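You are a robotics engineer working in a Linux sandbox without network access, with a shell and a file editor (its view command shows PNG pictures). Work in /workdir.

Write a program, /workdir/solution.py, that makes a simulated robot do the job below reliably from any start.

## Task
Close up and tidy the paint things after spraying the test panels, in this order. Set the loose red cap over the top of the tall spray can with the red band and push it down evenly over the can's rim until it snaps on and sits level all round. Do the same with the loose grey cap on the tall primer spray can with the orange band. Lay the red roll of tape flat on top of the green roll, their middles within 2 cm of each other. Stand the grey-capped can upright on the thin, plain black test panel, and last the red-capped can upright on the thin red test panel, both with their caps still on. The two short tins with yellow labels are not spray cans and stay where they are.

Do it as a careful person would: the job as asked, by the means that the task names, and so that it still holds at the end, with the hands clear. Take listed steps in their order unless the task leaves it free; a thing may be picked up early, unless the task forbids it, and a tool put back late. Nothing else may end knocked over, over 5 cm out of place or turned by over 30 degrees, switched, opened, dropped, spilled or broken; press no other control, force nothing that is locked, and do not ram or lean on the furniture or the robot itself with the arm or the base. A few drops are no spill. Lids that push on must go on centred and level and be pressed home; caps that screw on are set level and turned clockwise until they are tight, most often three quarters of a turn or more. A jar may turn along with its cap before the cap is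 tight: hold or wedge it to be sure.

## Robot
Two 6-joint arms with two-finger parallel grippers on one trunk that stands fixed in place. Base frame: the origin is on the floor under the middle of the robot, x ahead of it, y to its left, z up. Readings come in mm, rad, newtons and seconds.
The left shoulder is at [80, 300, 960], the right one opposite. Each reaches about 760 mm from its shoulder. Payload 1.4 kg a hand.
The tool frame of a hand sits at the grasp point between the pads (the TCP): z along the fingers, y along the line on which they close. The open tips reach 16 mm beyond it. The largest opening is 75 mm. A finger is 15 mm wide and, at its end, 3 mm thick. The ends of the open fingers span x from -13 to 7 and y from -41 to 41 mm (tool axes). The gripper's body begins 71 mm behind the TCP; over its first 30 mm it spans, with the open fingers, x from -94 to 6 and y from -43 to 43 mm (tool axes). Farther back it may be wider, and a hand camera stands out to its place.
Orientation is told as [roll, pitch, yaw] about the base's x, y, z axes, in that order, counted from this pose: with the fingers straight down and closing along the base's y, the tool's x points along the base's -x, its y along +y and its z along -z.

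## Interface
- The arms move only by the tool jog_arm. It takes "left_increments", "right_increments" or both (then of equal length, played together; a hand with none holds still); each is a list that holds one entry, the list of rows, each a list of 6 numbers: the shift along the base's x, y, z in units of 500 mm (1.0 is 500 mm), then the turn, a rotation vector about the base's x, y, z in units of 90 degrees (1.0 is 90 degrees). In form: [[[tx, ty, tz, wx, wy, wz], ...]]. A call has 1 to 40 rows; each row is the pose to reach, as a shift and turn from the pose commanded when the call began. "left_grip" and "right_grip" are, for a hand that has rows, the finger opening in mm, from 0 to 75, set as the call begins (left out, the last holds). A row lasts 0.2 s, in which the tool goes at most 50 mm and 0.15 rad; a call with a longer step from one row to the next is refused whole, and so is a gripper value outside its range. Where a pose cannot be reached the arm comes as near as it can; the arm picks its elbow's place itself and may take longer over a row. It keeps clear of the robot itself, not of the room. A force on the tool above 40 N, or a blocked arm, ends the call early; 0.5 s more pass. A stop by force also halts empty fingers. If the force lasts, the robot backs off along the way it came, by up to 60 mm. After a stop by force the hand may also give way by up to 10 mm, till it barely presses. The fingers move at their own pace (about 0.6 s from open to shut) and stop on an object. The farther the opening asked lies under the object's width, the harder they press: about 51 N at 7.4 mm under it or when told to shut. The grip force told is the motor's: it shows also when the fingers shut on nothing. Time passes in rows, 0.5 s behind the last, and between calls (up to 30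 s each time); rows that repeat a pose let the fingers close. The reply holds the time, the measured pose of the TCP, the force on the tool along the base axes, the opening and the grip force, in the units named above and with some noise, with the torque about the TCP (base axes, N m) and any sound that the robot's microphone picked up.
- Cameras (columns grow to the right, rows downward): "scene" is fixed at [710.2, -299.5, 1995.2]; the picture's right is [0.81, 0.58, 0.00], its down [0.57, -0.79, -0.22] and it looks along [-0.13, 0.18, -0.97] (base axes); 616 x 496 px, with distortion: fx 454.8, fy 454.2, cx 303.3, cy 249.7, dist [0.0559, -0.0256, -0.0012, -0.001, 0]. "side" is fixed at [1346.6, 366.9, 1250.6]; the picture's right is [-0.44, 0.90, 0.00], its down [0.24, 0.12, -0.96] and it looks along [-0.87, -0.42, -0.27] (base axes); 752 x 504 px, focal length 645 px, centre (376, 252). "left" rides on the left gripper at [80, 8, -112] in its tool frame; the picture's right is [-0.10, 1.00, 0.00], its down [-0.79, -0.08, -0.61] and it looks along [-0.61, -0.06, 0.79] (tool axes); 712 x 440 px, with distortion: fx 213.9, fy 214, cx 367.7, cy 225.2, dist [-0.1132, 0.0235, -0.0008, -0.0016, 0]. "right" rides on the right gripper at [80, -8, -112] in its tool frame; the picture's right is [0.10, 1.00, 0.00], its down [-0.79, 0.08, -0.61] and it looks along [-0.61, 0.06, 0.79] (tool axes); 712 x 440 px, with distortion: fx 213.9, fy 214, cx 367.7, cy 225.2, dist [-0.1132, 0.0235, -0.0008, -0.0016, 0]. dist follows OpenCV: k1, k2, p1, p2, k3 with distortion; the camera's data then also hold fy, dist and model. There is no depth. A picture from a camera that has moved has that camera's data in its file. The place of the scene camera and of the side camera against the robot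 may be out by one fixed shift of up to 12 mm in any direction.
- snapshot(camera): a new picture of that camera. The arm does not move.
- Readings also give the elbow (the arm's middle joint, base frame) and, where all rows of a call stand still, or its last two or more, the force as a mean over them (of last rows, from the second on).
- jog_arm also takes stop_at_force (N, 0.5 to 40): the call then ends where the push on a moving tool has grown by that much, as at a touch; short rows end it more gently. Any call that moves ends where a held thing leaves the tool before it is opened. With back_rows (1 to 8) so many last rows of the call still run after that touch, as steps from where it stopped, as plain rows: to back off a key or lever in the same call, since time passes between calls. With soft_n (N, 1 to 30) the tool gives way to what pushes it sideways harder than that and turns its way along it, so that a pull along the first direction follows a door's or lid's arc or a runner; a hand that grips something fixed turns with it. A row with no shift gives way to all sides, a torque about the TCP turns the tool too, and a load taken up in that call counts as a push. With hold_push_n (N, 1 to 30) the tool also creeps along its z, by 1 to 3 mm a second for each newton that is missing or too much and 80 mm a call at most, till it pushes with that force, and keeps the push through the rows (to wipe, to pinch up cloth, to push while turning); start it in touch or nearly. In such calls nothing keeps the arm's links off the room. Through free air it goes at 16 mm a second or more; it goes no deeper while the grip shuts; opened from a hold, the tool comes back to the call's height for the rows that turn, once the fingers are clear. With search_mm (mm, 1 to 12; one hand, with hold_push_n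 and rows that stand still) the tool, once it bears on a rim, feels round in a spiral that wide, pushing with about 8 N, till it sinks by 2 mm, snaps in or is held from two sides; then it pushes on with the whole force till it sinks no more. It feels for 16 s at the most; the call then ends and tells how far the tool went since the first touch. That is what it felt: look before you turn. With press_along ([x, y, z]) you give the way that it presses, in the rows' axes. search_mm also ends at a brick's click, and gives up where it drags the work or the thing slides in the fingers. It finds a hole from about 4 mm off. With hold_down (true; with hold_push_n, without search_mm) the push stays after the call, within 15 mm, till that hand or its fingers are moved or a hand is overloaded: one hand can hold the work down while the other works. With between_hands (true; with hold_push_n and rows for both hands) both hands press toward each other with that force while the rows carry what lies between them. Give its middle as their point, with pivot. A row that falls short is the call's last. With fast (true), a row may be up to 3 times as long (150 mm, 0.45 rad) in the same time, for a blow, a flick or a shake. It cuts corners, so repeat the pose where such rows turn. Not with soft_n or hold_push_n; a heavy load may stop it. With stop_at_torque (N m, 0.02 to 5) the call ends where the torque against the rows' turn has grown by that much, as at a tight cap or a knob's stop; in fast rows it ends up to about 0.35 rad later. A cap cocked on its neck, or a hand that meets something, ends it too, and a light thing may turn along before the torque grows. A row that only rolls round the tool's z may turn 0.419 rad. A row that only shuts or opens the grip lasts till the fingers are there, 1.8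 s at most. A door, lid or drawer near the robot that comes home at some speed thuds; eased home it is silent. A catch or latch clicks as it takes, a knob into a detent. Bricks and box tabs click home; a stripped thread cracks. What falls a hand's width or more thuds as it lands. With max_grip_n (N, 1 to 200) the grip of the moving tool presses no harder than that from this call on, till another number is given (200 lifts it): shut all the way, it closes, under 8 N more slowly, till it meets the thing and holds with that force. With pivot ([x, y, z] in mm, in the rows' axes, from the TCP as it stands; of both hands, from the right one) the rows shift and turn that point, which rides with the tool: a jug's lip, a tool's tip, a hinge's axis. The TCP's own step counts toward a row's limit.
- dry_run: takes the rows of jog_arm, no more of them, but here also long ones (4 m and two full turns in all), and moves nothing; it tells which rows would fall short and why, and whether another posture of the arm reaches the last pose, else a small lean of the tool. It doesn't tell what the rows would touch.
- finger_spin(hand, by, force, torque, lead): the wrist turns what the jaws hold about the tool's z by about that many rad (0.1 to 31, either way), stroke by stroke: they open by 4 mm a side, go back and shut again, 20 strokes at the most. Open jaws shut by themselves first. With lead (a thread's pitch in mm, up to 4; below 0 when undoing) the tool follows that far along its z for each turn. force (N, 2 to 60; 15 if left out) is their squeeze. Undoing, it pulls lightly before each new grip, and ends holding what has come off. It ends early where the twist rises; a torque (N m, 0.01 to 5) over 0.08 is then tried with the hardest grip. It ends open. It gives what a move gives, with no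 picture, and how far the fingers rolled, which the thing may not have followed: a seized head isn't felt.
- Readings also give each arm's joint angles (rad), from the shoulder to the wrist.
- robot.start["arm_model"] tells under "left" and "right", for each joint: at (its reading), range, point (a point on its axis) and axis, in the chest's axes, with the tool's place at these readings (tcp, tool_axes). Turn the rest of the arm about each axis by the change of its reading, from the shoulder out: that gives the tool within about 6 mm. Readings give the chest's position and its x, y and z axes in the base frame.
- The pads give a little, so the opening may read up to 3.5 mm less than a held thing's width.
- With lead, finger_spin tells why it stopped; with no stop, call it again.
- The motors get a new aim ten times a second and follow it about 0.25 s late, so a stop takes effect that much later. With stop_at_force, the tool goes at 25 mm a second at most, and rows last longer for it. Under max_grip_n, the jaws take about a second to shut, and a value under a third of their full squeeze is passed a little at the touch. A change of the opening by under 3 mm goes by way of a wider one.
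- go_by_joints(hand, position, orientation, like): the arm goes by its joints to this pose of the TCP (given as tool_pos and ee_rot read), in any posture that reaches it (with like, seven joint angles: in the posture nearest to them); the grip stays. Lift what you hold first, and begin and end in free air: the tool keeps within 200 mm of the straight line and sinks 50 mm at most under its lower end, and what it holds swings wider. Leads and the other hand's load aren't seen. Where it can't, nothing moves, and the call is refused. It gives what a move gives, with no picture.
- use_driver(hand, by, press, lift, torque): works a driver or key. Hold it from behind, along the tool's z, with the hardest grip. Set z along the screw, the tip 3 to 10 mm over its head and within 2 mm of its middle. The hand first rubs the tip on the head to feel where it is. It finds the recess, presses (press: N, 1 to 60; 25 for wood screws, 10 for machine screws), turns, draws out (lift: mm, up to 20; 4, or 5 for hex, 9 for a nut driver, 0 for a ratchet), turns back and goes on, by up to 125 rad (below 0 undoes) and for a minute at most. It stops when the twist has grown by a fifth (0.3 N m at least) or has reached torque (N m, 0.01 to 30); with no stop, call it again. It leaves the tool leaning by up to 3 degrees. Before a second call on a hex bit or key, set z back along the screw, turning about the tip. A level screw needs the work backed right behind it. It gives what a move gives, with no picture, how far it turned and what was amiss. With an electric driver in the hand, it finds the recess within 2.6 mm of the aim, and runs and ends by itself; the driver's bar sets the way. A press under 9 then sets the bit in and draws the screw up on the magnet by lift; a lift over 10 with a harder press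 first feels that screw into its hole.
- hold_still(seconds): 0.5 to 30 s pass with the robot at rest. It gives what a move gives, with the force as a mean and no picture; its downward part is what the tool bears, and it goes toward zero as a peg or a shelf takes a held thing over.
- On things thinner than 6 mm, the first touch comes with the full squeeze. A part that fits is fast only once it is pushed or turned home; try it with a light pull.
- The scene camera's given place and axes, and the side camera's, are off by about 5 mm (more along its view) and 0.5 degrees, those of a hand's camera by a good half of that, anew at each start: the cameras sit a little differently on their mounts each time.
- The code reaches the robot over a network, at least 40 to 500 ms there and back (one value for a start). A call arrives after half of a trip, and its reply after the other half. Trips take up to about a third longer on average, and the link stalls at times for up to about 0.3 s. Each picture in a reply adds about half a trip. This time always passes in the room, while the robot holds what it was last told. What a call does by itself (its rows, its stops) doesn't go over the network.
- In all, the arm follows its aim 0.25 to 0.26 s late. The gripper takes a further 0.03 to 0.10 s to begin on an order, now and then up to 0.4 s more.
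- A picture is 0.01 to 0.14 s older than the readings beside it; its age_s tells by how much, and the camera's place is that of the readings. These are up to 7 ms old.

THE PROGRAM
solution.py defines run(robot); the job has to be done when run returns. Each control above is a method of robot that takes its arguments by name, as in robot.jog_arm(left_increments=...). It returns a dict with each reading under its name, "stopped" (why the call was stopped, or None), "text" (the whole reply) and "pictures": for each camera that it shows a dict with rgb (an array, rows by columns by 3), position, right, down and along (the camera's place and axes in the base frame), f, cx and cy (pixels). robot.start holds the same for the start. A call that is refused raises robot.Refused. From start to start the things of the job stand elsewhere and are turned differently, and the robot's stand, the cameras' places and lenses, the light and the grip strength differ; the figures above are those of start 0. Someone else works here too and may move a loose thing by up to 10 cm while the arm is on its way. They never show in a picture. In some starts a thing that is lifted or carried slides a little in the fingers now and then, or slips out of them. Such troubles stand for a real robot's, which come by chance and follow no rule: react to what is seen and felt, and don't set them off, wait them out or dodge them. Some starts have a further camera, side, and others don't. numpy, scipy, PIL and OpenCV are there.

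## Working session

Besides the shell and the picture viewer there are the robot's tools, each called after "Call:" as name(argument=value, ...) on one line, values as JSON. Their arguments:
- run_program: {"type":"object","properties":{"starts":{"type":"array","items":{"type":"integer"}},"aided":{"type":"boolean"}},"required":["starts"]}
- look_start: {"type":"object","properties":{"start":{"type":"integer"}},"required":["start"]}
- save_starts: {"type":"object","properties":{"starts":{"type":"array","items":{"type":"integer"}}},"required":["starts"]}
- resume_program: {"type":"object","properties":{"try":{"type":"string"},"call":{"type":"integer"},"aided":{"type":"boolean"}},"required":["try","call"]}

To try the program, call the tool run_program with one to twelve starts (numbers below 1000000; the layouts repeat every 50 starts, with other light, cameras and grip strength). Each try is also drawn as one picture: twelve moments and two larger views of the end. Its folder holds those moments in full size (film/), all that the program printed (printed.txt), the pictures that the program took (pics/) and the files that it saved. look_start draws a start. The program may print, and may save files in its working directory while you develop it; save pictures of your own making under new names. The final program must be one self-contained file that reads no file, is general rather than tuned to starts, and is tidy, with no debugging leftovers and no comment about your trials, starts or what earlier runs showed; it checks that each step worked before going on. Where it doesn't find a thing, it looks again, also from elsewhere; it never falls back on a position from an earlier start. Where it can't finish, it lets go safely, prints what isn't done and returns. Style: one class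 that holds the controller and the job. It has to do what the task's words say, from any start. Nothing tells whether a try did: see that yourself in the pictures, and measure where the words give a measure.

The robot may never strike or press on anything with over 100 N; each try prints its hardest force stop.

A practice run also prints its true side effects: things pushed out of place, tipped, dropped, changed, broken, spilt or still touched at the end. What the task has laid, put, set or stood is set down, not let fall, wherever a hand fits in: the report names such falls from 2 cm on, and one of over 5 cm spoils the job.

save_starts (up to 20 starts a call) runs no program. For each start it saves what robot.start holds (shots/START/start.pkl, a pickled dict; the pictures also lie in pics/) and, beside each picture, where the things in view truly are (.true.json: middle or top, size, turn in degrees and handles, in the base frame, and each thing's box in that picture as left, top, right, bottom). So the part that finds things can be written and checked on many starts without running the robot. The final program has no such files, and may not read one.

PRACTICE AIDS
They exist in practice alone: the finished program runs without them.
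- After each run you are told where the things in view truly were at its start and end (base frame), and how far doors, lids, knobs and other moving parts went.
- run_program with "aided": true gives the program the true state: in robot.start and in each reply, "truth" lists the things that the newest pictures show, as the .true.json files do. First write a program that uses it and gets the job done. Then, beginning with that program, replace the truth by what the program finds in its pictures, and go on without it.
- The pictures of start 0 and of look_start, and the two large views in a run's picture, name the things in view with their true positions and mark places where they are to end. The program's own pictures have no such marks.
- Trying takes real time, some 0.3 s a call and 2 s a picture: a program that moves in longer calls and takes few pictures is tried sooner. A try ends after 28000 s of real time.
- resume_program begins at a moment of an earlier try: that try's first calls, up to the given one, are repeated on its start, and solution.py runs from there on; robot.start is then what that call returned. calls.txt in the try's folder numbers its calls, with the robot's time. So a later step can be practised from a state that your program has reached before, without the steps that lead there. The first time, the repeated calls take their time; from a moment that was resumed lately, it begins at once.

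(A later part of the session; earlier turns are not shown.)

```bash
cd /workdir && cat build.sh && wc -l src/*.py dev/*.py && cat src/a_core.py
```

```text
#!/bin/bash
cd /workdir; cat src/a_core.py src/b_job.py src/c_move.py > dev/sol.py
if [ "$1" = final ]; then cp dev/sol.py solution.py; else cat dev/sol.py dev/wrap.py > solution.py; fi
python -c "import ast;ast.parse(open('solution.py').read())"
   478 src/a_core.py
   194 src/b_job.py
   317 src/c_move.py
     1 dev/am.py
    65 dev/base.py
    17 dev/e1.py
    33 dev/e2.py
    12 dev/e3.py
    20 dev/e4.py
    24 dev/e5.py
    10 dev/e6.py
    22 dev/e7.py
    31 dev/fing.py
    33 dev/fing2.py
   114 dev/fit0.py
    43 dev/kin.py
     6 dev/mont.py
    12 dev/showfit.py
   989 dev/sol.py
    17 dev/stiff.py
    24 dev/t1.py
    15 dev/t2.py
    33 dev/t3.py
    21 dev/t4.py
    40 dev/t5.py
    27 dev/t6.py
    29 dev/t7.py
    24 dev/viz.py
    66 dev/wrap.py
  2717 total
"""Cap two spray cans, stack two rolls of tape and stand the cans on their test panels.

Things are found by fitting their outlines to the pictures. One Kalman filter holds their
places together with the errors of the arms and cameras, and every grasp and set-down is
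steered by the hand's own camera. Lengths are in mm, angles in rad, poses 4 x 4 matrices.
"""
from itertools import product
from types import SimpleNamespace

import cv2
import numpy as np
from numpy.linalg import inv, norm
from scipy.spatial import ConvexHull
from scipy.spatial.transform import Rotation

DEG = np.pi / 180
TABLE = 850.0
HANDS = ("left", "right")

# Outlines of the round things from the foot up: radius, height, whether the ring there shows
# as a line, and the colour of the wall that follows ("own" is the thing's colour).
CAP = [(0, 0, 0, ""), (32.3, 0, 1, "own"), (32, 22, 0, "own"), (31.6, 47, 0, ""),
       (31, 49.7, 0, ""), (29.8, 50.8, 0, ""), (27.3, 51.2, 0, "own"), (0, 51.2, 0, "")]
TIN = [(0, 0, 0, ""), (36.9, 0.3, 0, ""), (36.9, 3, 0, ""), (35.9, 5, 0, "yellow"),
       (35.9, 31, 0, ""), (35.9, 67, 0, ""), (36.7, 68.5, 0, ""), (36.7, 71, 0, ""), (35, 72, 0, "")]
BODY = [(0, 0, 0, ""), (32.2, 0.3, 0, ""), (32, 135, 0, "band"), (32, 141, 0, "band")]
DOME = [(31.2, 145.7, 1, ""), (31, 147.7, 0, ""), (27, 155, 0, ""), (22.5, 160.5, 0, ""),
        (16.3, 164.5, 0, ""), (16.3, 167, 0, ""), (7.7, 167, 0, ""), (7.7, 177.5, 0, ""),
        (0, 177.5, 0, "")]
TAPE = [(0, 0, 0, ""), (31, 0.2, 1, "own"), (31, 19.5, 0, "own"), (20.4, 19.5, 1, ""),
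        (17.3, 19.5, 1, ""), (0, 19.5, 0, "")]
PANEL = (49.8, 37.3, 5.0)
TIN_TOP, SEAT = 72.0, 147.0
CAPPED = BODY + DOME[:1] + [(r, z + SEAT, 0, colour) for r, z, _, colour in CAP[1:]]
CAN_WEIGHT = 3.0

# Edge of an open finger as the hand's camera sees it, and the finger's bulk (tool frame).
FINGER_EDGE = [(-40.7, 37.5, -35), (-6.9, 37.5, 16), (6.5, 37.5, 16), (6.5, 40.5, 16),
               (8.5, 43.6, -12.5), (8, 48.3, -22.4)]
FINGER_ROOT = [(7, 59, -45), (7, 64, -68), (7, 37.5, -68), (-62, 37.5, -68), (-62, 60, -68)]
# Balls (x, y, z, radius) that fill the fingers, and the rest of the hand with its camera.
FINGER_BALLS = [(0, 36, 8, 8), (-6, 34, -14, 13), (-16, 38, -38, 22)]
BODY_BALLS = [(-20, 35, -80, 28), (-65, 35, -80, 28), (-44, 0, -125, 36), (-44, 0, -165, 40),
              (35, 0, -118, 14), (80, 6, -116, 19)]
JOINTS = [0, 1, 3, 4, 5, 6]
STIFFNESS = np.array([80, 80, 80, 10, 10, 10]) * 1000.0  # N mm per rad
FRICTION = np.array([2.5, 8.5, 6.5, 7, 3.5, 4]) / 1000  # rad by which a joint trails its aim
PLAY = np.array([0.7, 1.0, 1.0, 4.0, 1.5, 1.5]) * DEG  # how far a joint may lie from its reading
HUES = {"red": (-2, 13), "orange": (25, 11), "yellow": (50, 14), "green": (125, 40)}


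# ---------------------------------------------------------------- poses

def rotation(vector):
    return cv2.Rodrigues(np.asarray(vector, float))[0]


def pose(turn=np.eye(3), place=(0, 0, 0)):
    result = np.eye(4)
    result[:3, :3], result[:3, 3] = turn, place
    return result


def carry(frame, points):
    return np.asarray(points) @ frame[:3, :3].T + frame[:3, 3]


def shifted(frame, step):
    """The pose after a shift and a turn about its own origin, both in the outer axes."""
    return pose(rotation(step[3:]) @ frame[:3, :3], frame[:3, 3] + step[:3])


def offset(frame, origin):
    """The step that takes origin to frame."""
    turn = Rotation.from_matrix(frame[:3, :3] @ origin[:3, :3].T).as_rotvec()
    return np.r_[frame[:3, 3] - origin[:3, 3], turn]


def square(matrix):
    return Rotation.from_matrix(matrix).as_matrix()


def spread(frame, shifts, turns, lever=(0, 0, 0)):
    """Covariance of a step, lever away from frame, from deviations along and about its axes."""
    root = np.kron(np.eye(2), frame[:3, :3]) * np.r_[shifts, np.multiply(turns, DEG)]
    root[:3] += np.cross(root[3:].T, lever).T
    return root @ root.T


def facing(heading, pitch):
    """Axes of a tool that points along heading, pitch below the level, with its jaws level."""
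    return rotation([0, 0, heading]) @ rotation([0, np.pi / 2 + pitch, 0])


def grip_at(height, pitch, lead=0.0):
    """Pose in the tool's frame of an upright thing gripped at that height, lead ahead of the TCP."""
    return inv(pose(facing(0, pitch), (-lead, 0, height)))


def cap_grip(pitch):
    return grip_at(28, pitch)


def can_grip(pitch):
    return grip_at(110, pitch, 2)


def tape_grip(pitch):
    """The fingers' lowest corners meet the roll's sides, just clear of the table."""
    sin, cos = np.sin(pitch), np.cos(pitch)
    return grip_at(3 + 16 * sin + 7 * cos, pitch, 16 * cos - 7 * sin - 1)


def tool_for(grip, place, heading):
    """Pose of the tool at which a thing that sits at grip in the hand stands upright at place."""
    tool = inv(grip)
    return pose(rotation([0, 0, heading - np.arctan2(-tool[0, 1], tool[1, 1])]), place) @ tool


def backed(tool, back, up):
    """The pose drawn back along its heading, and raised."""
    ahead = np.cross(tool[:3, 1], [0, 0, 1])
    return pose(tool[:3, :3], tool[:3, 3] - back * ahead / norm(ahead) + [0, 0, up])


def in_steps(stations, stride):
    """Poses along straight lines through the stations, easing in and out of each line."""
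    poses = []
    for start, end in zip(stations, stations[1:]):
        step = offset(end, start)
        count = int(np.ceil(1.3 * max(norm(step[:3]), 300 * norm(step[3:]), 0.01) / stride))
        share = np.arange(1, count + 1) / count
        poses += [shifted(start, step * s) for s in share - 0.05 * np.sin(2 * np.pi * share)]
    return poses


# ---------------------------------------------------------------- arms

def make_arm(model, chest):
    points = carry(chest, model["point"])[JOINTS]
    axes = np.array(model["axis"])[JOINTS] @ chest[:3, :3].T
    limits, zero = np.array(model["range"], float)[JOINTS], np.array(model["at"])[JOINTS]
    upper, lower = (link / norm(link) for link in np.diff(points[1:4], axis=0))
    limits[2, 0] = max(limits[2, 0], zero[2] - np.arccos(upper @ lower) + 0.1)
    return SimpleNamespace(points=points, axes=axes / norm(axes, axis=1, keepdims=True),
                           limits=limits, zero=zero,
                           tool=chest @ pose(square(np.array(model["tool_axes"]).T), model["tcp"]))


def chain(arm, joints):
    """Pose of the tool, and the points and directions of the joints' axes."""
    turn, shift, points, axes = np.eye(3), np.zeros(3), [], []
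    for point, axis, angle in zip(arm.points, arm.axes, joints - arm.zero):
        points.append(turn @ point + shift)
        axes.append(turn @ axis)
        turn = turn @ rotation(axis * angle)
        shift = points[-1] - turn @ point
    return pose(turn, shift) @ arm.tool, np.array(points), np.array(axes)


def forward(arm, joints):
    return chain(arm, joints)[0]


def solve(arm, goal, joints, margin=0.0):
    """Joint angles for a pose of the tool, and by how many mm they miss it."""
    for _ in range(25):
        tool, points, axes = chain(arm, joints)
        miss = offset(goal, tool) * [1, 1, 1, 200, 200, 200]
        if norm(miss) < 0.03:
            break
        slope = np.c_[np.cross(axes, tool[:3, 3] - points), 200 * axes]
        step = slope @ np.linalg.solve(slope.T @ slope + 20 * np.eye(6), miss)
        joints = (joints + step * min(1, 0.4 / abs(step).max())).clip(
            arm.limits[:, 0] + margin, arm.limits[:, 1] - margin)
    return joints, norm(miss)


def lean(arm, joints, lift):
    """How far the soft joints must be aimed beyond their angles to lift with that force."""
    tool, points, axes = chain(arm, joints)
    return lift * np.cross(axes, tool[:3, 3] - points)[:, 2] / STIFFNESS


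# ---------------------------------------------------------------- shapes

def round_shape(profile, **colours):
    """A solid of revolution, with samples of its coloured walls and its convex hull."""
    radius, height, lines = (np.array([row[k] for row in profile], float) for k in range(3))
    angles = np.linspace(0, 2 * np.pi, 16, endpoint=False)
    ring = np.c_[np.cos(angles), np.sin(angles), np.zeros(16)]
    paint = []
    for (r0, z0, _, colour), (r1, z1, _, _) in zip(profile, profile[1:]):
        if colour:
            normal = (ring * (z1 - z0) + [0, 0, r0 - r1]) / np.hypot(z1 - z0, r1 - r0)
            paint.append((colours.get(colour, colour),
                          ring * (r0 + r1) / 2 + [0, 0, (z0 + z1) / 2], normal))
    corners = np.vstack([ring * r + [0, 0, z] for r, z in zip(radius, height)])
    return SimpleNamespace(outline=lambda eye, gap: round_outline(radius, height, lines, eye, gap),
                           paint=paint, hull=hull(corners), radius=radius.max(),
                           height=height.max(), round=True)


def round_outline(radius, height, lines, eye, gap):
    """Points and tangents of the silhouette and the marked rings, as seen from eye."""
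    far, bearing = np.hypot(eye[0], eye[1]), np.arctan2(eye[1], eye[0])
    dr, dz = np.diff(radius), np.diff(height)
    length = np.hypot(dr, dz)
    reach, limit = dz * far, dz * radius[:-1] + dr * (eye[2] - height[:-1])
    parts = []
    for k in np.flatnonzero(abs(reach) > abs(limit)):
        count = int(length[k] / gap + 0.6)
        along = (np.arange(count) + 0.5) / max(count, 1)
        for side in (1, -1):
            angle = bearing + side * np.arccos(limit[k] / reach[k])
            out = np.array([np.cos(angle), np.sin(angle), 0])
            run = out * dr[k] + [0, 0, dz[k]]
            points = out * radius[k] + [0, 0, height[k]] + along[:, None] * run
            parts.append(np.c_[points, np.tile(run / length[k], (count, 1))])
    for k in range(1, len(length)):
        angle = np.linspace(0, 2 * np.pi, int(2 * np.pi * radius[k] / gap), endpoint=False)
        below, above = (reach[j] * np.cos(angle) > limit[j] for j in (k - 1, k))
        angle = bearing + angle[below | above if lines[k] else below ^ above]
        cos, sin = np.cos(angle), np.sin(angle)
        parts.append(np.c_[radius[k] * cos, radius[k] * sin, height[k] + 0 * cos, -sin, cos, 0 * cos])
    edge = np.vstack(parts)
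    rays = eye - edge[:, :3]
    rays /= norm(rays, axis=1, keepdims=True)
    probes = edge[:, None, :3] + rays[:, None] * np.geomspace(1.5, 55, 10)[:, None]
    order = np.argsort(height, kind="stable")
    wall = np.interp(probes[..., 2], height[order], radius[order], left=0, right=0)
    return edge[~(norm(probes[..., :2], axis=2) < wall - 0.4).any(1)]


def line_outline(corners, gap):
    parts = []
    for start, end in zip(corners, corners[1:]):
        run = np.subtract(end, start)
        count = max(1, int(norm(run) / gap))
        along = (np.arange(count)[:, None] + 0.5) / count
        parts.append(np.c_[start + along * run, np.tile(run / norm(run), (count, 1))])
    return np.vstack(parts)


def panel_shape(colour):
    top = np.array([(1, 1, 1), (-1, 1, 1), (-1, -1, 1), (1, -1, 1), (1, 1, 1)]) * PANEL

    def outline(eye, gap):
        edge = line_outline(top, gap)
        outward = np.cross(edge[:, 3:], [0, 0, 1])
        edge[((eye - edge[:, :3]) * outward).sum(1) > 0, 2] = 0
        return edge

    face = np.array(list(product(np.linspace(-0.8, 0.8, 5), (-0.7, 0, 0.7), [1]))) * PANEL
    return SimpleNamespace(outline=outline, paint=[(colour, face, 0 * face + [0, 0, 1])],
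                           hull=hull(np.vstack([top, top * [1, 1, 0]])),
                           radius=PANEL[0], height=PANEL[2], round=False)


def finger_shape():
    def outline(_, gap):
        return np.vstack([line_outline(np.array(FINGER_EDGE) * [1, side, 1], gap)
                          for side in (1, -1)])

    return SimpleNamespace(outline=outline, paint=[], height=0.0)


def hull(points):
    """Planes of the convex hull; a point lies inside where all give it a negative value."""
    return np.unique(ConvexHull(points).equations.round(4), axis=0)


def behind(points, eye, planes):
    """Which of the points the convex solid, with a thin margin, hides from eye."""
    outside = points @ planes[:, :3].T + planes[:, 3] - 1.5
    slope = (points - eye) @ planes[:, :3].T + 1e-9
    cross = outside / slope
    enter = np.where(slope > 0, cross, 0).max(1).clip(0)
    return enter < np.where(slope < 0, cross, 1).min(1).clip(None, 1)


# ---------------------------------------------------------------- pictures

def project(view, points):
    """Pixels of points that are given in the camera's frame."""
    depth = np.maximum(points[..., 2], 1.0)
    x, y = ((points[..., k] / depth).clip(-3, 3) for k in (0, 1))
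    k1, k2, p1, p2, k3 = view.lens
    r2 = x * x + y * y
    gain = 1 + r2 * (k1 + r2 * (k2 + r2 * k3))
    u = x * gain + 2 * p1 * x * y + p2 * (r2 + 2 * x * x)
    v = y * gain + 2 * p2 * x * y + p1 * (r2 + 2 * y * y)
    return np.stack([u, v], -1) * view.focal + view.centre


def sample(image, pixels):
    grid = pixels.reshape(len(pixels), -1, 2).astype(np.float32)
    values = cv2.remap(image, grid, None, cv2.INTER_LINEAR)
    return values.reshape(pixels.shape[:-1] + image.shape[2:])


def make_view(picture):
    axes = square(np.array([picture[key] for key in ("right", "down", "along")]).T)
    return SimpleNamespace(
        image=cv2.GaussianBlur(np.asarray(picture["rgb"], np.float32) / 255, (0, 0), 0.6),
        given=pose(axes, picture["position"]), lens=np.float32(picture.get("dist", [0] * 5)),
        focal=np.float32([picture["f"], picture.get("fy", picture["f"])]),
        centre=np.float32([picture["cx"], picture["cy"]]), fields={})


def table_white(view):
    """Colour of the bare table, which most of the work area shows."""
    spots = np.array(list(product(np.arange(460, 700, 10), np.arange(-500, 500, 10), [TABLE])))
    values = sample(view.image, project(view, carry(inv(view.given), spots))[:, None])[:, 0]
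    values = values[values.min(1) > 0]
    return np.median(values[values.sum(1) >= np.median(values.sum(1))], axis=0)


def develop(view, white):
    """Add the colour maps and the thinned, oriented edges to a view."""
    view.image = image = (view.image / white).astype(np.float32)
    hue, saturation, value = cv2.split(cv2.cvtColor(image, cv2.COLOR_RGB2HSV))
    vivid = ((saturation - 0.2) / 0.2).clip(0, 1) * (value / 0.1 - 0.5).clip(0, 1)
    view.colours = {name: vivid * ((width - abs((hue - middle + 180) % 360 - 180)) / 5 + 0.5).clip(0, 1)
                    for name, (middle, width) in HUES.items()}
    view.colours["grey"] = (1 - vivid) * (np.minimum(value - 0.2, 0.95 - value) / 0.1).clip(0, 1)
    view.colours["black"] = (1 - vivid) * ((0.6 - value) / 0.25).clip(0, 1)
    dx, dy = (cv2.Sobel(image, cv2.CV_32F, *order) / 8 for order in ((1, 0), (0, 1)))
    double = np.dstack([(dx * dx - dy * dy).sum(2), (2 * dx * dy).sum(2)])
    power = norm(double, axis=2, keepdims=True)
    ridge = cv2.Canny((dx * 4000).astype(np.int16), (dy * 4000).astype(np.int16), 25, 25,
                      L2gradient=True)
    view.edges = double / (power + 0.02 ** 2) * (ridge[..., None] > 0)


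def edge_field(view, blur):
    if blur not in view.fields:
        view.fields[blur] = cv2.GaussianBlur(view.edges, (0, 0), blur) * np.float32(2.5 * blur)
    return view.fields[blur]


def in_sight(view, points, blockers):
    pixels = project(view, points)
    size = np.array(view.image.shape[1::-1])
    seen = ((pixels > 3) & (pixels < size - 4)).all(1)
    seen &= norm(points[:, :2], axis=1) < 1.9 * points[:, 2]
    for frame, planes in blockers:
        back = inv(frame)
        seen &= ~behind(carry(back, points), back[:3, 3], planes)
    return seen


def render(view, shape, frame, blockers, spacing):
    """What the camera should see of a shape: its outline, and spots of its colours."""
    eye = inv(frame)[:3, 3]
    gap = max(1.2, spacing * norm(eye - [0, 0, shape.height / 2]) / view.focal[0])
    edge = shape.outline(eye, gap)
    points = carry(frame, edge[:, :3])
    seen = in_sight(view, points, blockers)
    if seen.sum() < 12:
        return None
    points, tangents = points[seen], edge[seen, 3:] @ frame[:3, :3].T
    pixels = project(view, points)
    run = project(view, points + 0.2 * tangents) - pixels
    normals = run[:, ::-1] * [-1, 1] / (norm(run, axis=1, keepdims=True) + 1e-9)
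    slope = np.stack([((project(view, points + 0.1 * axis) - pixels) * normals).sum(1) / 0.1
                      for axis in np.eye(3)], 1)
    spots = []
    for colour, places, facing in shape.paint:
        rays = eye - places
        weight = (rays * facing).sum(1) / norm(rays, axis=1) - 0.15
        places = carry(frame, places)
        keep = (weight > 0) & in_sight(view, places, blockers)
        if keep.any():
            spots.append((colour, places[keep], weight[keep]))
    return SimpleNamespace(points=points, pixels=pixels, normals=normals, spots=spots,
                           jacobian=np.c_[slope, np.cross(points - frame[:3, 3], slope)],
                           share=seen.mean(), origin=frame[:3, 3])


def rate(view, model, steps, blur):
    """Agreement of edges and of colours with the model, for each small step of its pose."""
    turns = Rotation.from_rotvec(steps[:, 3:]).as_matrix().transpose(0, 2, 1).astype(np.float32)
    places = (steps[:, None, :3] + model.origin).astype(np.float32)

    def pixels(points):
        return project(view, (points - model.origin).astype(np.float32) @ turns + places)

    nx, ny = model.normals.T
    field = sample(edge_field(view, blur), pixels(model.points))
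    edges = (field[..., 0] * (nx * nx - ny * ny) + field[..., 1] * 2 * nx * ny).clip(-0.5, 1)
    colour, total = np.zeros(len(steps)), 0.0
    for name, points, weight in model.spots:
        colour += sample(view.colours[name], pixels(points)) @ weight
        total += weight.sum()
    return edges.mean(1), (colour + 0.25) / (total + 0.5)


def scan(view, model, covariance, pitch, extent=3.0, budget=4000):
    """Best step on a grid that covers the covariance; gives the grid cell's covariance too."""
    root = np.linalg.cholesky(covariance)
    motion = model.jacobian @ root
    sizes, axes = np.linalg.eigh(motion.T @ motion / len(motion))
    sizes = np.sqrt(sizes.clip(1e-9))
    while np.prod(2 * np.round(extent * sizes / pitch) + 1) > 2 * budget:
        pitch *= 1.1
    ticks = [np.arange(-n, n + 1) * pitch / size
             for size, n in zip(sizes, np.round(extent * sizes / pitch))]
    grid = np.stack(np.meshgrid(*ticks), -1).reshape(-1, 6)
    grid = grid[norm(grid, axis=1) <= 1.25 * extent]
    steps = grid @ (root @ axes).T
    edges, colour = rate(view, model, steps, max(1.0, round(1.4 * pitch) / 2))
    scores = edges + 0.6 * colour - 0.01 * (grid * grid).sum(1) * (extent > 2)
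    cell = root @ axes * np.minimum(1, 0.5 * pitch / sizes)
    return scores.max(), steps[scores.argmax()], cell @ cell.T


def edge_gaps(view, model, reach):
    """Distance along each outline normal to the likeliest edge, and how much that edge counts."""
    ticks = np.arange(-reach - 1.5, reach + 1.6, 0.5)
    across = model.normals[:, None, None] * ticks[:, None, None]
    along = (model.normals[:, ::-1] * [1, -1])[:, None, None] * np.array([[-1.0], [0], [1]])
    strips = (sample(view.image, model.pixels[:, None, None] + across + along) ** 2.2).mean(2)
    slope, ticks = norm(strips[:, 2:] - strips[:, :-2], axis=2), ticks[2:-2]
    before, here, after = slope[:, :-2], slope[:, 1:-1], slope[:, 2:]
    light = strips[:, 2:-2].mean(2) + 0.003
    peaks = here * (here >= before) * (here > after) / (2.2 * light ** 0.55)
    best = np.arange(len(peaks)), (np.sqrt(peaks) * np.exp(-(ticks / reach) ** 2)).argmax(1)
    fine = (before - after)[best] / ((before - 2 * here + after)[best] - 1e-9) / 4
    return ticks[best[1]] + fine.clip(-0.5, 0.5), (peaks[best] / 0.05).clip(0, 1)


def locate(view, shape, guess, covariance, blockers=()):
    """Fit a shape near its guessed pose in the camera's frame; None if it is out of sight."""
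    frame, cell = guess, covariance
    for spacing, pitch in ((5, 2.0), (4, 1.0), (4, 0.7)):
        model = render(view, shape, frame, blockers, spacing)
        if model is None:
            return None
        _, step, cell = scan(view, model, cell, pitch, budget=2500)
        frame = shifted(frame, step)
    prior = np.diag([0, 0, 0, 0, 0, 0, 0.3 ** -2])  # the last unknown is a swell of the outline
    prior[:6, :6] = inv(covariance)
    for reach in (3, 2.5, 2, 2):
        model = render(view, shape, frame, blockers, 2.5)
        if model is None:
            return None
        gaps, trust = edge_gaps(view, model, reach)
        middle = project(view, carry(frame, [0, 0, shape.height / 2]))
        slope = np.c_[model.jacobian, np.sign(((model.pixels - middle) * model.normals).sum(1))]
        step, drift = np.zeros(7), np.r_[offset(frame, guess), 0]
        for _ in range(4):
            weight = trust / (1 + ((gaps - slope @ step) / (0.45 * reach)) ** 2) ** 2
            weighted = slope.T * weight * min(2.0, 80 / len(gaps))
            step = np.linalg.solve(weighted @ slope + prior, weighted @ gaps - prior @ drift)
        frame = shifted(frame, step[:6])
    edges, colour = rate(view, model, step[None, :6], 1.0)
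    prior, posterior = prior[:6, :6], inv(weighted @ slope + prior)[:6, :6]
    drift = offset(frame, guess)
    return SimpleNamespace(frame=frame, information=inv(posterior) - prior, pull=prior @ drift,
                           surprise=np.sqrt(drift @ prior @ drift), edges=edges[0],
                           colour=colour[0], share=model.share, count=len(gaps),
                           score=edges[0] + 0.6 * colour[0])


def sweep(view, shape, camera, height, places, size, blockers):
    """Search square patches of the table for an upright shape; best (score, x, y, yaw) first."""
    back, found = inv(camera), []
    yaws = [0.0] if shape.round else np.arange(0, 180, 30) * DEG
    for place, yaw in product(places, yaws):
        frame = back @ pose(rotation([0, 0, yaw]), [*place, height])
        model = render(view, shape, frame, blockers, 4)
        if model is not None and model.share > 0.4:
            patch = spread(back, (size / 3, size / 3, 0.01), (0.01, 0.01, 0.01 if shape.round else 10))
            score, step, _ = scan(view, model, patch, 1.5, extent=1.7, budget=1500)
            frame = camera @ shifted(frame, step)
            found.append((score, frame[0, 3], frame[1, 3], np.arctan2(frame[1, 0], frame[0, 0])))
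    return sorted(found, reverse=True)
```

```bash
cd /workdir && cat src/b_job.py
```

```text
# ---------------------------------------------------------------- the job

class Setback(Exception):
    """A step cannot go on as planned."""


class PaintJob:
    """The controller of both arms, the map of the table, and the job's steps."""

    def __init__(self, robot):
        self.robot, self.readings = robot, dict(robot.start)
        self.things, self.whites = {}, {}
        self.slots = {"left": np.arange(9), "right": np.arange(9, 18), "scene": np.arange(18, 24)}
        for name, shape, level in (
                ("red cap", round_shape(CAP, own="red"), TIN_TOP),
                ("red cap's tin", round_shape(TIN), 0),
                ("green tape", round_shape(TAPE, own="green"), 0),
                ("red tape", round_shape(TAPE, own="red"), 0),
                ("red panel", panel_shape("red"), 0),
                ("red can", round_shape(BODY + DOME, band="red"), 0),
                ("grey can", round_shape(BODY + DOME, band="orange"), 0),
                ("grey cap", round_shape(CAP, own="grey"), TIN_TOP),
                ("grey cap's tin", round_shape(TIN), 0),
                ("black panel", panel_shape("black"), 0)):
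            self.things[name] = SimpleNamespace(
                name=name, shape=shape, level=level, known=False, grip=None,
                slots=np.arange(3) + 24 + 3 * len(self.things))
        self.state = np.zeros(24 + 3 * len(self.things))
        self.covariance = np.diag(np.r_[np.tile(np.r_[PLAY, 2, 2, 3], 2), 9, 9, 10, [0.6 * DEG] * 3,
                                        np.ones(3 * len(self.things))] ** 2)
        chest = pose(square(np.array(self.readings["chest axes"]).T), self.readings["chest position"])
        self.arms = {hand: make_arm(robot.start["arm_model"][hand], chest) for hand in HANDS}
        for hand, arm in self.arms.items():
            arm.name, arm.held, arm.mount, arm.load = hand, None, None, 0.0
            self.read_joints(arm)
            arm.aim, arm.looked = arm.joints, None
            arm.drift = np.zeros(6)

    # ------------------------------------------------------------ the map

    def tool(self, arm, joints=None, state=None):
        """Where the tool truly is at these readings of the joints."""
        error = (self.state if state is None else state)[self.slots[arm.name]]
        joints = arm.joints if joints is None else joints
        return pose(place=error[6:]) @ forward(arm, joints + error[:6])

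    def joints_for(self, arm, goal, seed, margin=0.0):
        error = self.state[self.slots[arm.name]]
        joints, miss = solve(arm, pose(place=-error[6:]) @ goal, seed + error[:6], margin)
        return joints - error[:6], miss

    def eye(self, view, state=None):
        state = self.state if state is None else state
        if view.arm is None:
            return shifted(view.given, state[view.slots])
        return self.tool(view.arm, view.joints, state) @ view.arm.mount

    def stand(self, thing, state=None):
        x, y, yaw = (self.state if state is None else state)[thing.slots]
        return pose(rotation([0, 0, yaw]), (x, y, TABLE + thing.level))

    def place(self, thing, up=0.0):
        return self.stand(thing)[:3, 3] + [0, 0, up]

    def standing(self, *but):
        return [thing for thing in self.things.values()
                if thing.known and thing.grip is None and all(thing is not other for other in but)]

    def put_on_map(self, thing, place, doubt, yaw=0.0):
        slots = thing.slots
        self.state[slots] = [place[0], place[1], yaw]
        self.covariance[slots, :] = self.covariance[:, slots] = 0
        self.covariance[slots, slots] = np.square([doubt, doubt, 1e-3 if thing.shape.round else 0.1])
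        thing.known = True

    def loosen(self, slots, doubt):
        self.covariance[slots, slots] += np.square(doubt)

    def expect(self, view, thing):
        """The thing's pose in the camera's frame, how that hangs on the state, and its doubt."""
        def relative(state):
            return inv(self.eye(view, state)) @ self.stand(thing, state)

        frame, slope = relative(self.state), np.zeros((6, len(self.state)))
        for slot in (*view.slots, *thing.slots):
            nudge = 1e-3 * (np.arange(len(self.state)) == slot)
            slope[:, slot] = offset(relative(self.state + nudge), frame) / 1e-3
        return frame, slope, slope @ self.covariance @ slope.T + spread(frame, [0.4] * 3, [0.2] * 3)

    def fuse(self, view, thing, fit):
        """Iterated Kalman update with the fit of one thing."""
        before = self.state
        for _ in range(2):
            frame, slope, doubt = self.expect(view, thing)
            gain = self.covariance @ slope.T @ inv(np.eye(6) + fit.information @ doubt)
            news = offset(fit.frame, frame) + slope @ (self.state - before)
            self.state = before + gain @ (fit.information @ news + fit.pull)
        after = self.covariance - gain @ fit.information @ slope @ self.covariance
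        self.covariance = (after + after.T) / 2

    # ------------------------------------------------------------ seeing

    def picture(self, camera):
        view = make_view(self.robot.snapshot(camera=camera)["pictures"][camera])
        if camera not in self.whites:
            self.whites[camera] = table_white(view)
        develop(view, self.whites[camera])
        view.slots, view.arm, view.hand = self.slots[camera], self.arms.get(camera), []
        if view.arm:
            self.attach(view, view.arm)
        return view

    def attach(self, view, arm):
        """Tie a hand camera's view to its arm's posture, its fingers and what they hold."""
        if arm.mount is None:
            arm.told = inv(view.given) @ forward(arm, arm.joints)
            fingers = locate(view, finger_shape(), arm.told, spread(arm.told, [3] * 3, [0.05] * 3))
            arm.mount = inv(fingers.frame if fingers and fingers.edges > 0.5 else arm.told)
        view.joints = arm.joints = solve(arm, view.given @ arm.told, arm.joints)[0]
        if arm.looked is not None:
            moved = abs(arm.joints - arm.looked)
            self.loosen(view.slots[:6], PLAY * 0.3 * np.minimum(1, 0.15 + moved + moved.max()))
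        arm.looked = arm.joints
        finger = np.array(FINGER_EDGE + FINGER_ROOT) + [1, self.width(arm) / 2 - 37.5, 1]
        body = list(product((-94, 7), (-64, 64), (-58, -190)))
        view.hand = [(inv(arm.mount), hull(part)) for part in (finger, finger * [1, -1, 1], body)]

    def blockers(self, view, *but):
        back = inv(self.eye(view))
        solids = [(back @ self.stand(thing), thing.shape.hull) for thing in self.standing(*but)
                  if thing.shape.round]
        if view.arm and view.arm.held:
            solids.append((inv(view.arm.mount) @ view.arm.held.grip, view.arm.held.shape.hull))
        return solids + view.hand

    def track(self, view, thing):
        """Fit a thing where the map has it, and take a good fit into the map."""
        frame, _, doubt = self.expect(view, thing)
        fit = locate(view, thing.shape, frame, doubt, self.blockers(view, thing))
        if fit:
            fit.good = fit.edges > 0.4 and fit.score > 0.8 and fit.surprise < 4.5
            if fit.good:
                self.fuse(view, thing, fit)
        return fit

    def search(self, thing, views, around=None, under=None):
        """Find a thing anywhere in reach, or around a place, by the evidence of all the views."""
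        if around is None:
            patches = [patch for patch in product(range(380, 800, 100), range(-600, 601, 100))
                       if np.hypot(patch[0] - 60, abs(patch[1]) - 300) < 800]
        else:
            patches = [around[:2] + step for step in product((-100, -50, 0, 50, 100), repeat=2)]
        parts = [thing] if under is None else [thing, under]
        taken = [(self.place(other)[:2], 55) for other in self.standing(*parts)
                 if other.shape.round == thing.shape.round
                 and other.level + other.shape.height > parts[-1].level + 3
                 and thing.level + thing.shape.height > other.level + 3]
        start, known = (self.state, self.covariance), [part.known for part in parts]
        most, best = 0.15, start
        for view in views:
            found = sweep(view, thing.shape, self.eye(view, start[0]), TABLE + thing.level, patches,
                          100 if around is None else 50, self.blockers(view, *parts))
            limit = len(taken) + 4
            for _, x, y, yaw in found:
                if len(taken) == limit or any(norm(spot - [x, y]) < gap for spot, gap in taken):
                    continue
                taken.append((np.array([x, y]), 25))
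                self.state, self.covariance, evidence = start[0].copy(), start[1].copy(), 0
                for part in parts:
                    self.put_on_map(part, (x, y), 12 if part is thing else 4, yaw)
                    for one in sorted(views, key=lambda one: one is not view):
                        fit = self.track(one, part)
                        evidence += fit.share * (fit.score - 0.85 if fit.good else -0.15) if fit else 0
                    x, y, _ = self.place(part)
                if evidence > most:
                    most, best = evidence, (self.state, self.covariance)
            self.state, self.covariance = start
            if most > 0.25 * len(views):
                break
        self.state, self.covariance = best
        for part, was_known in zip(parts, known):
            part.known = was_known or best is not start
        self.most = most
        return best is not start

    def width(self, arm):
        return self.readings[arm.name + "_gripper_width"]

    def read_joints(self, arm):
        turn = Rotation.from_euler("xyz", self.readings[arm.name + "_ee_rot"]).as_matrix()
        told = pose(turn @ facing(0, np.pi / 2), self.readings[arm.name + "_tool_pos"])
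        arm.joints = solve(arm, told, np.array(self.readings[arm.name + "_joint angles"])[JOINTS])[0]
```

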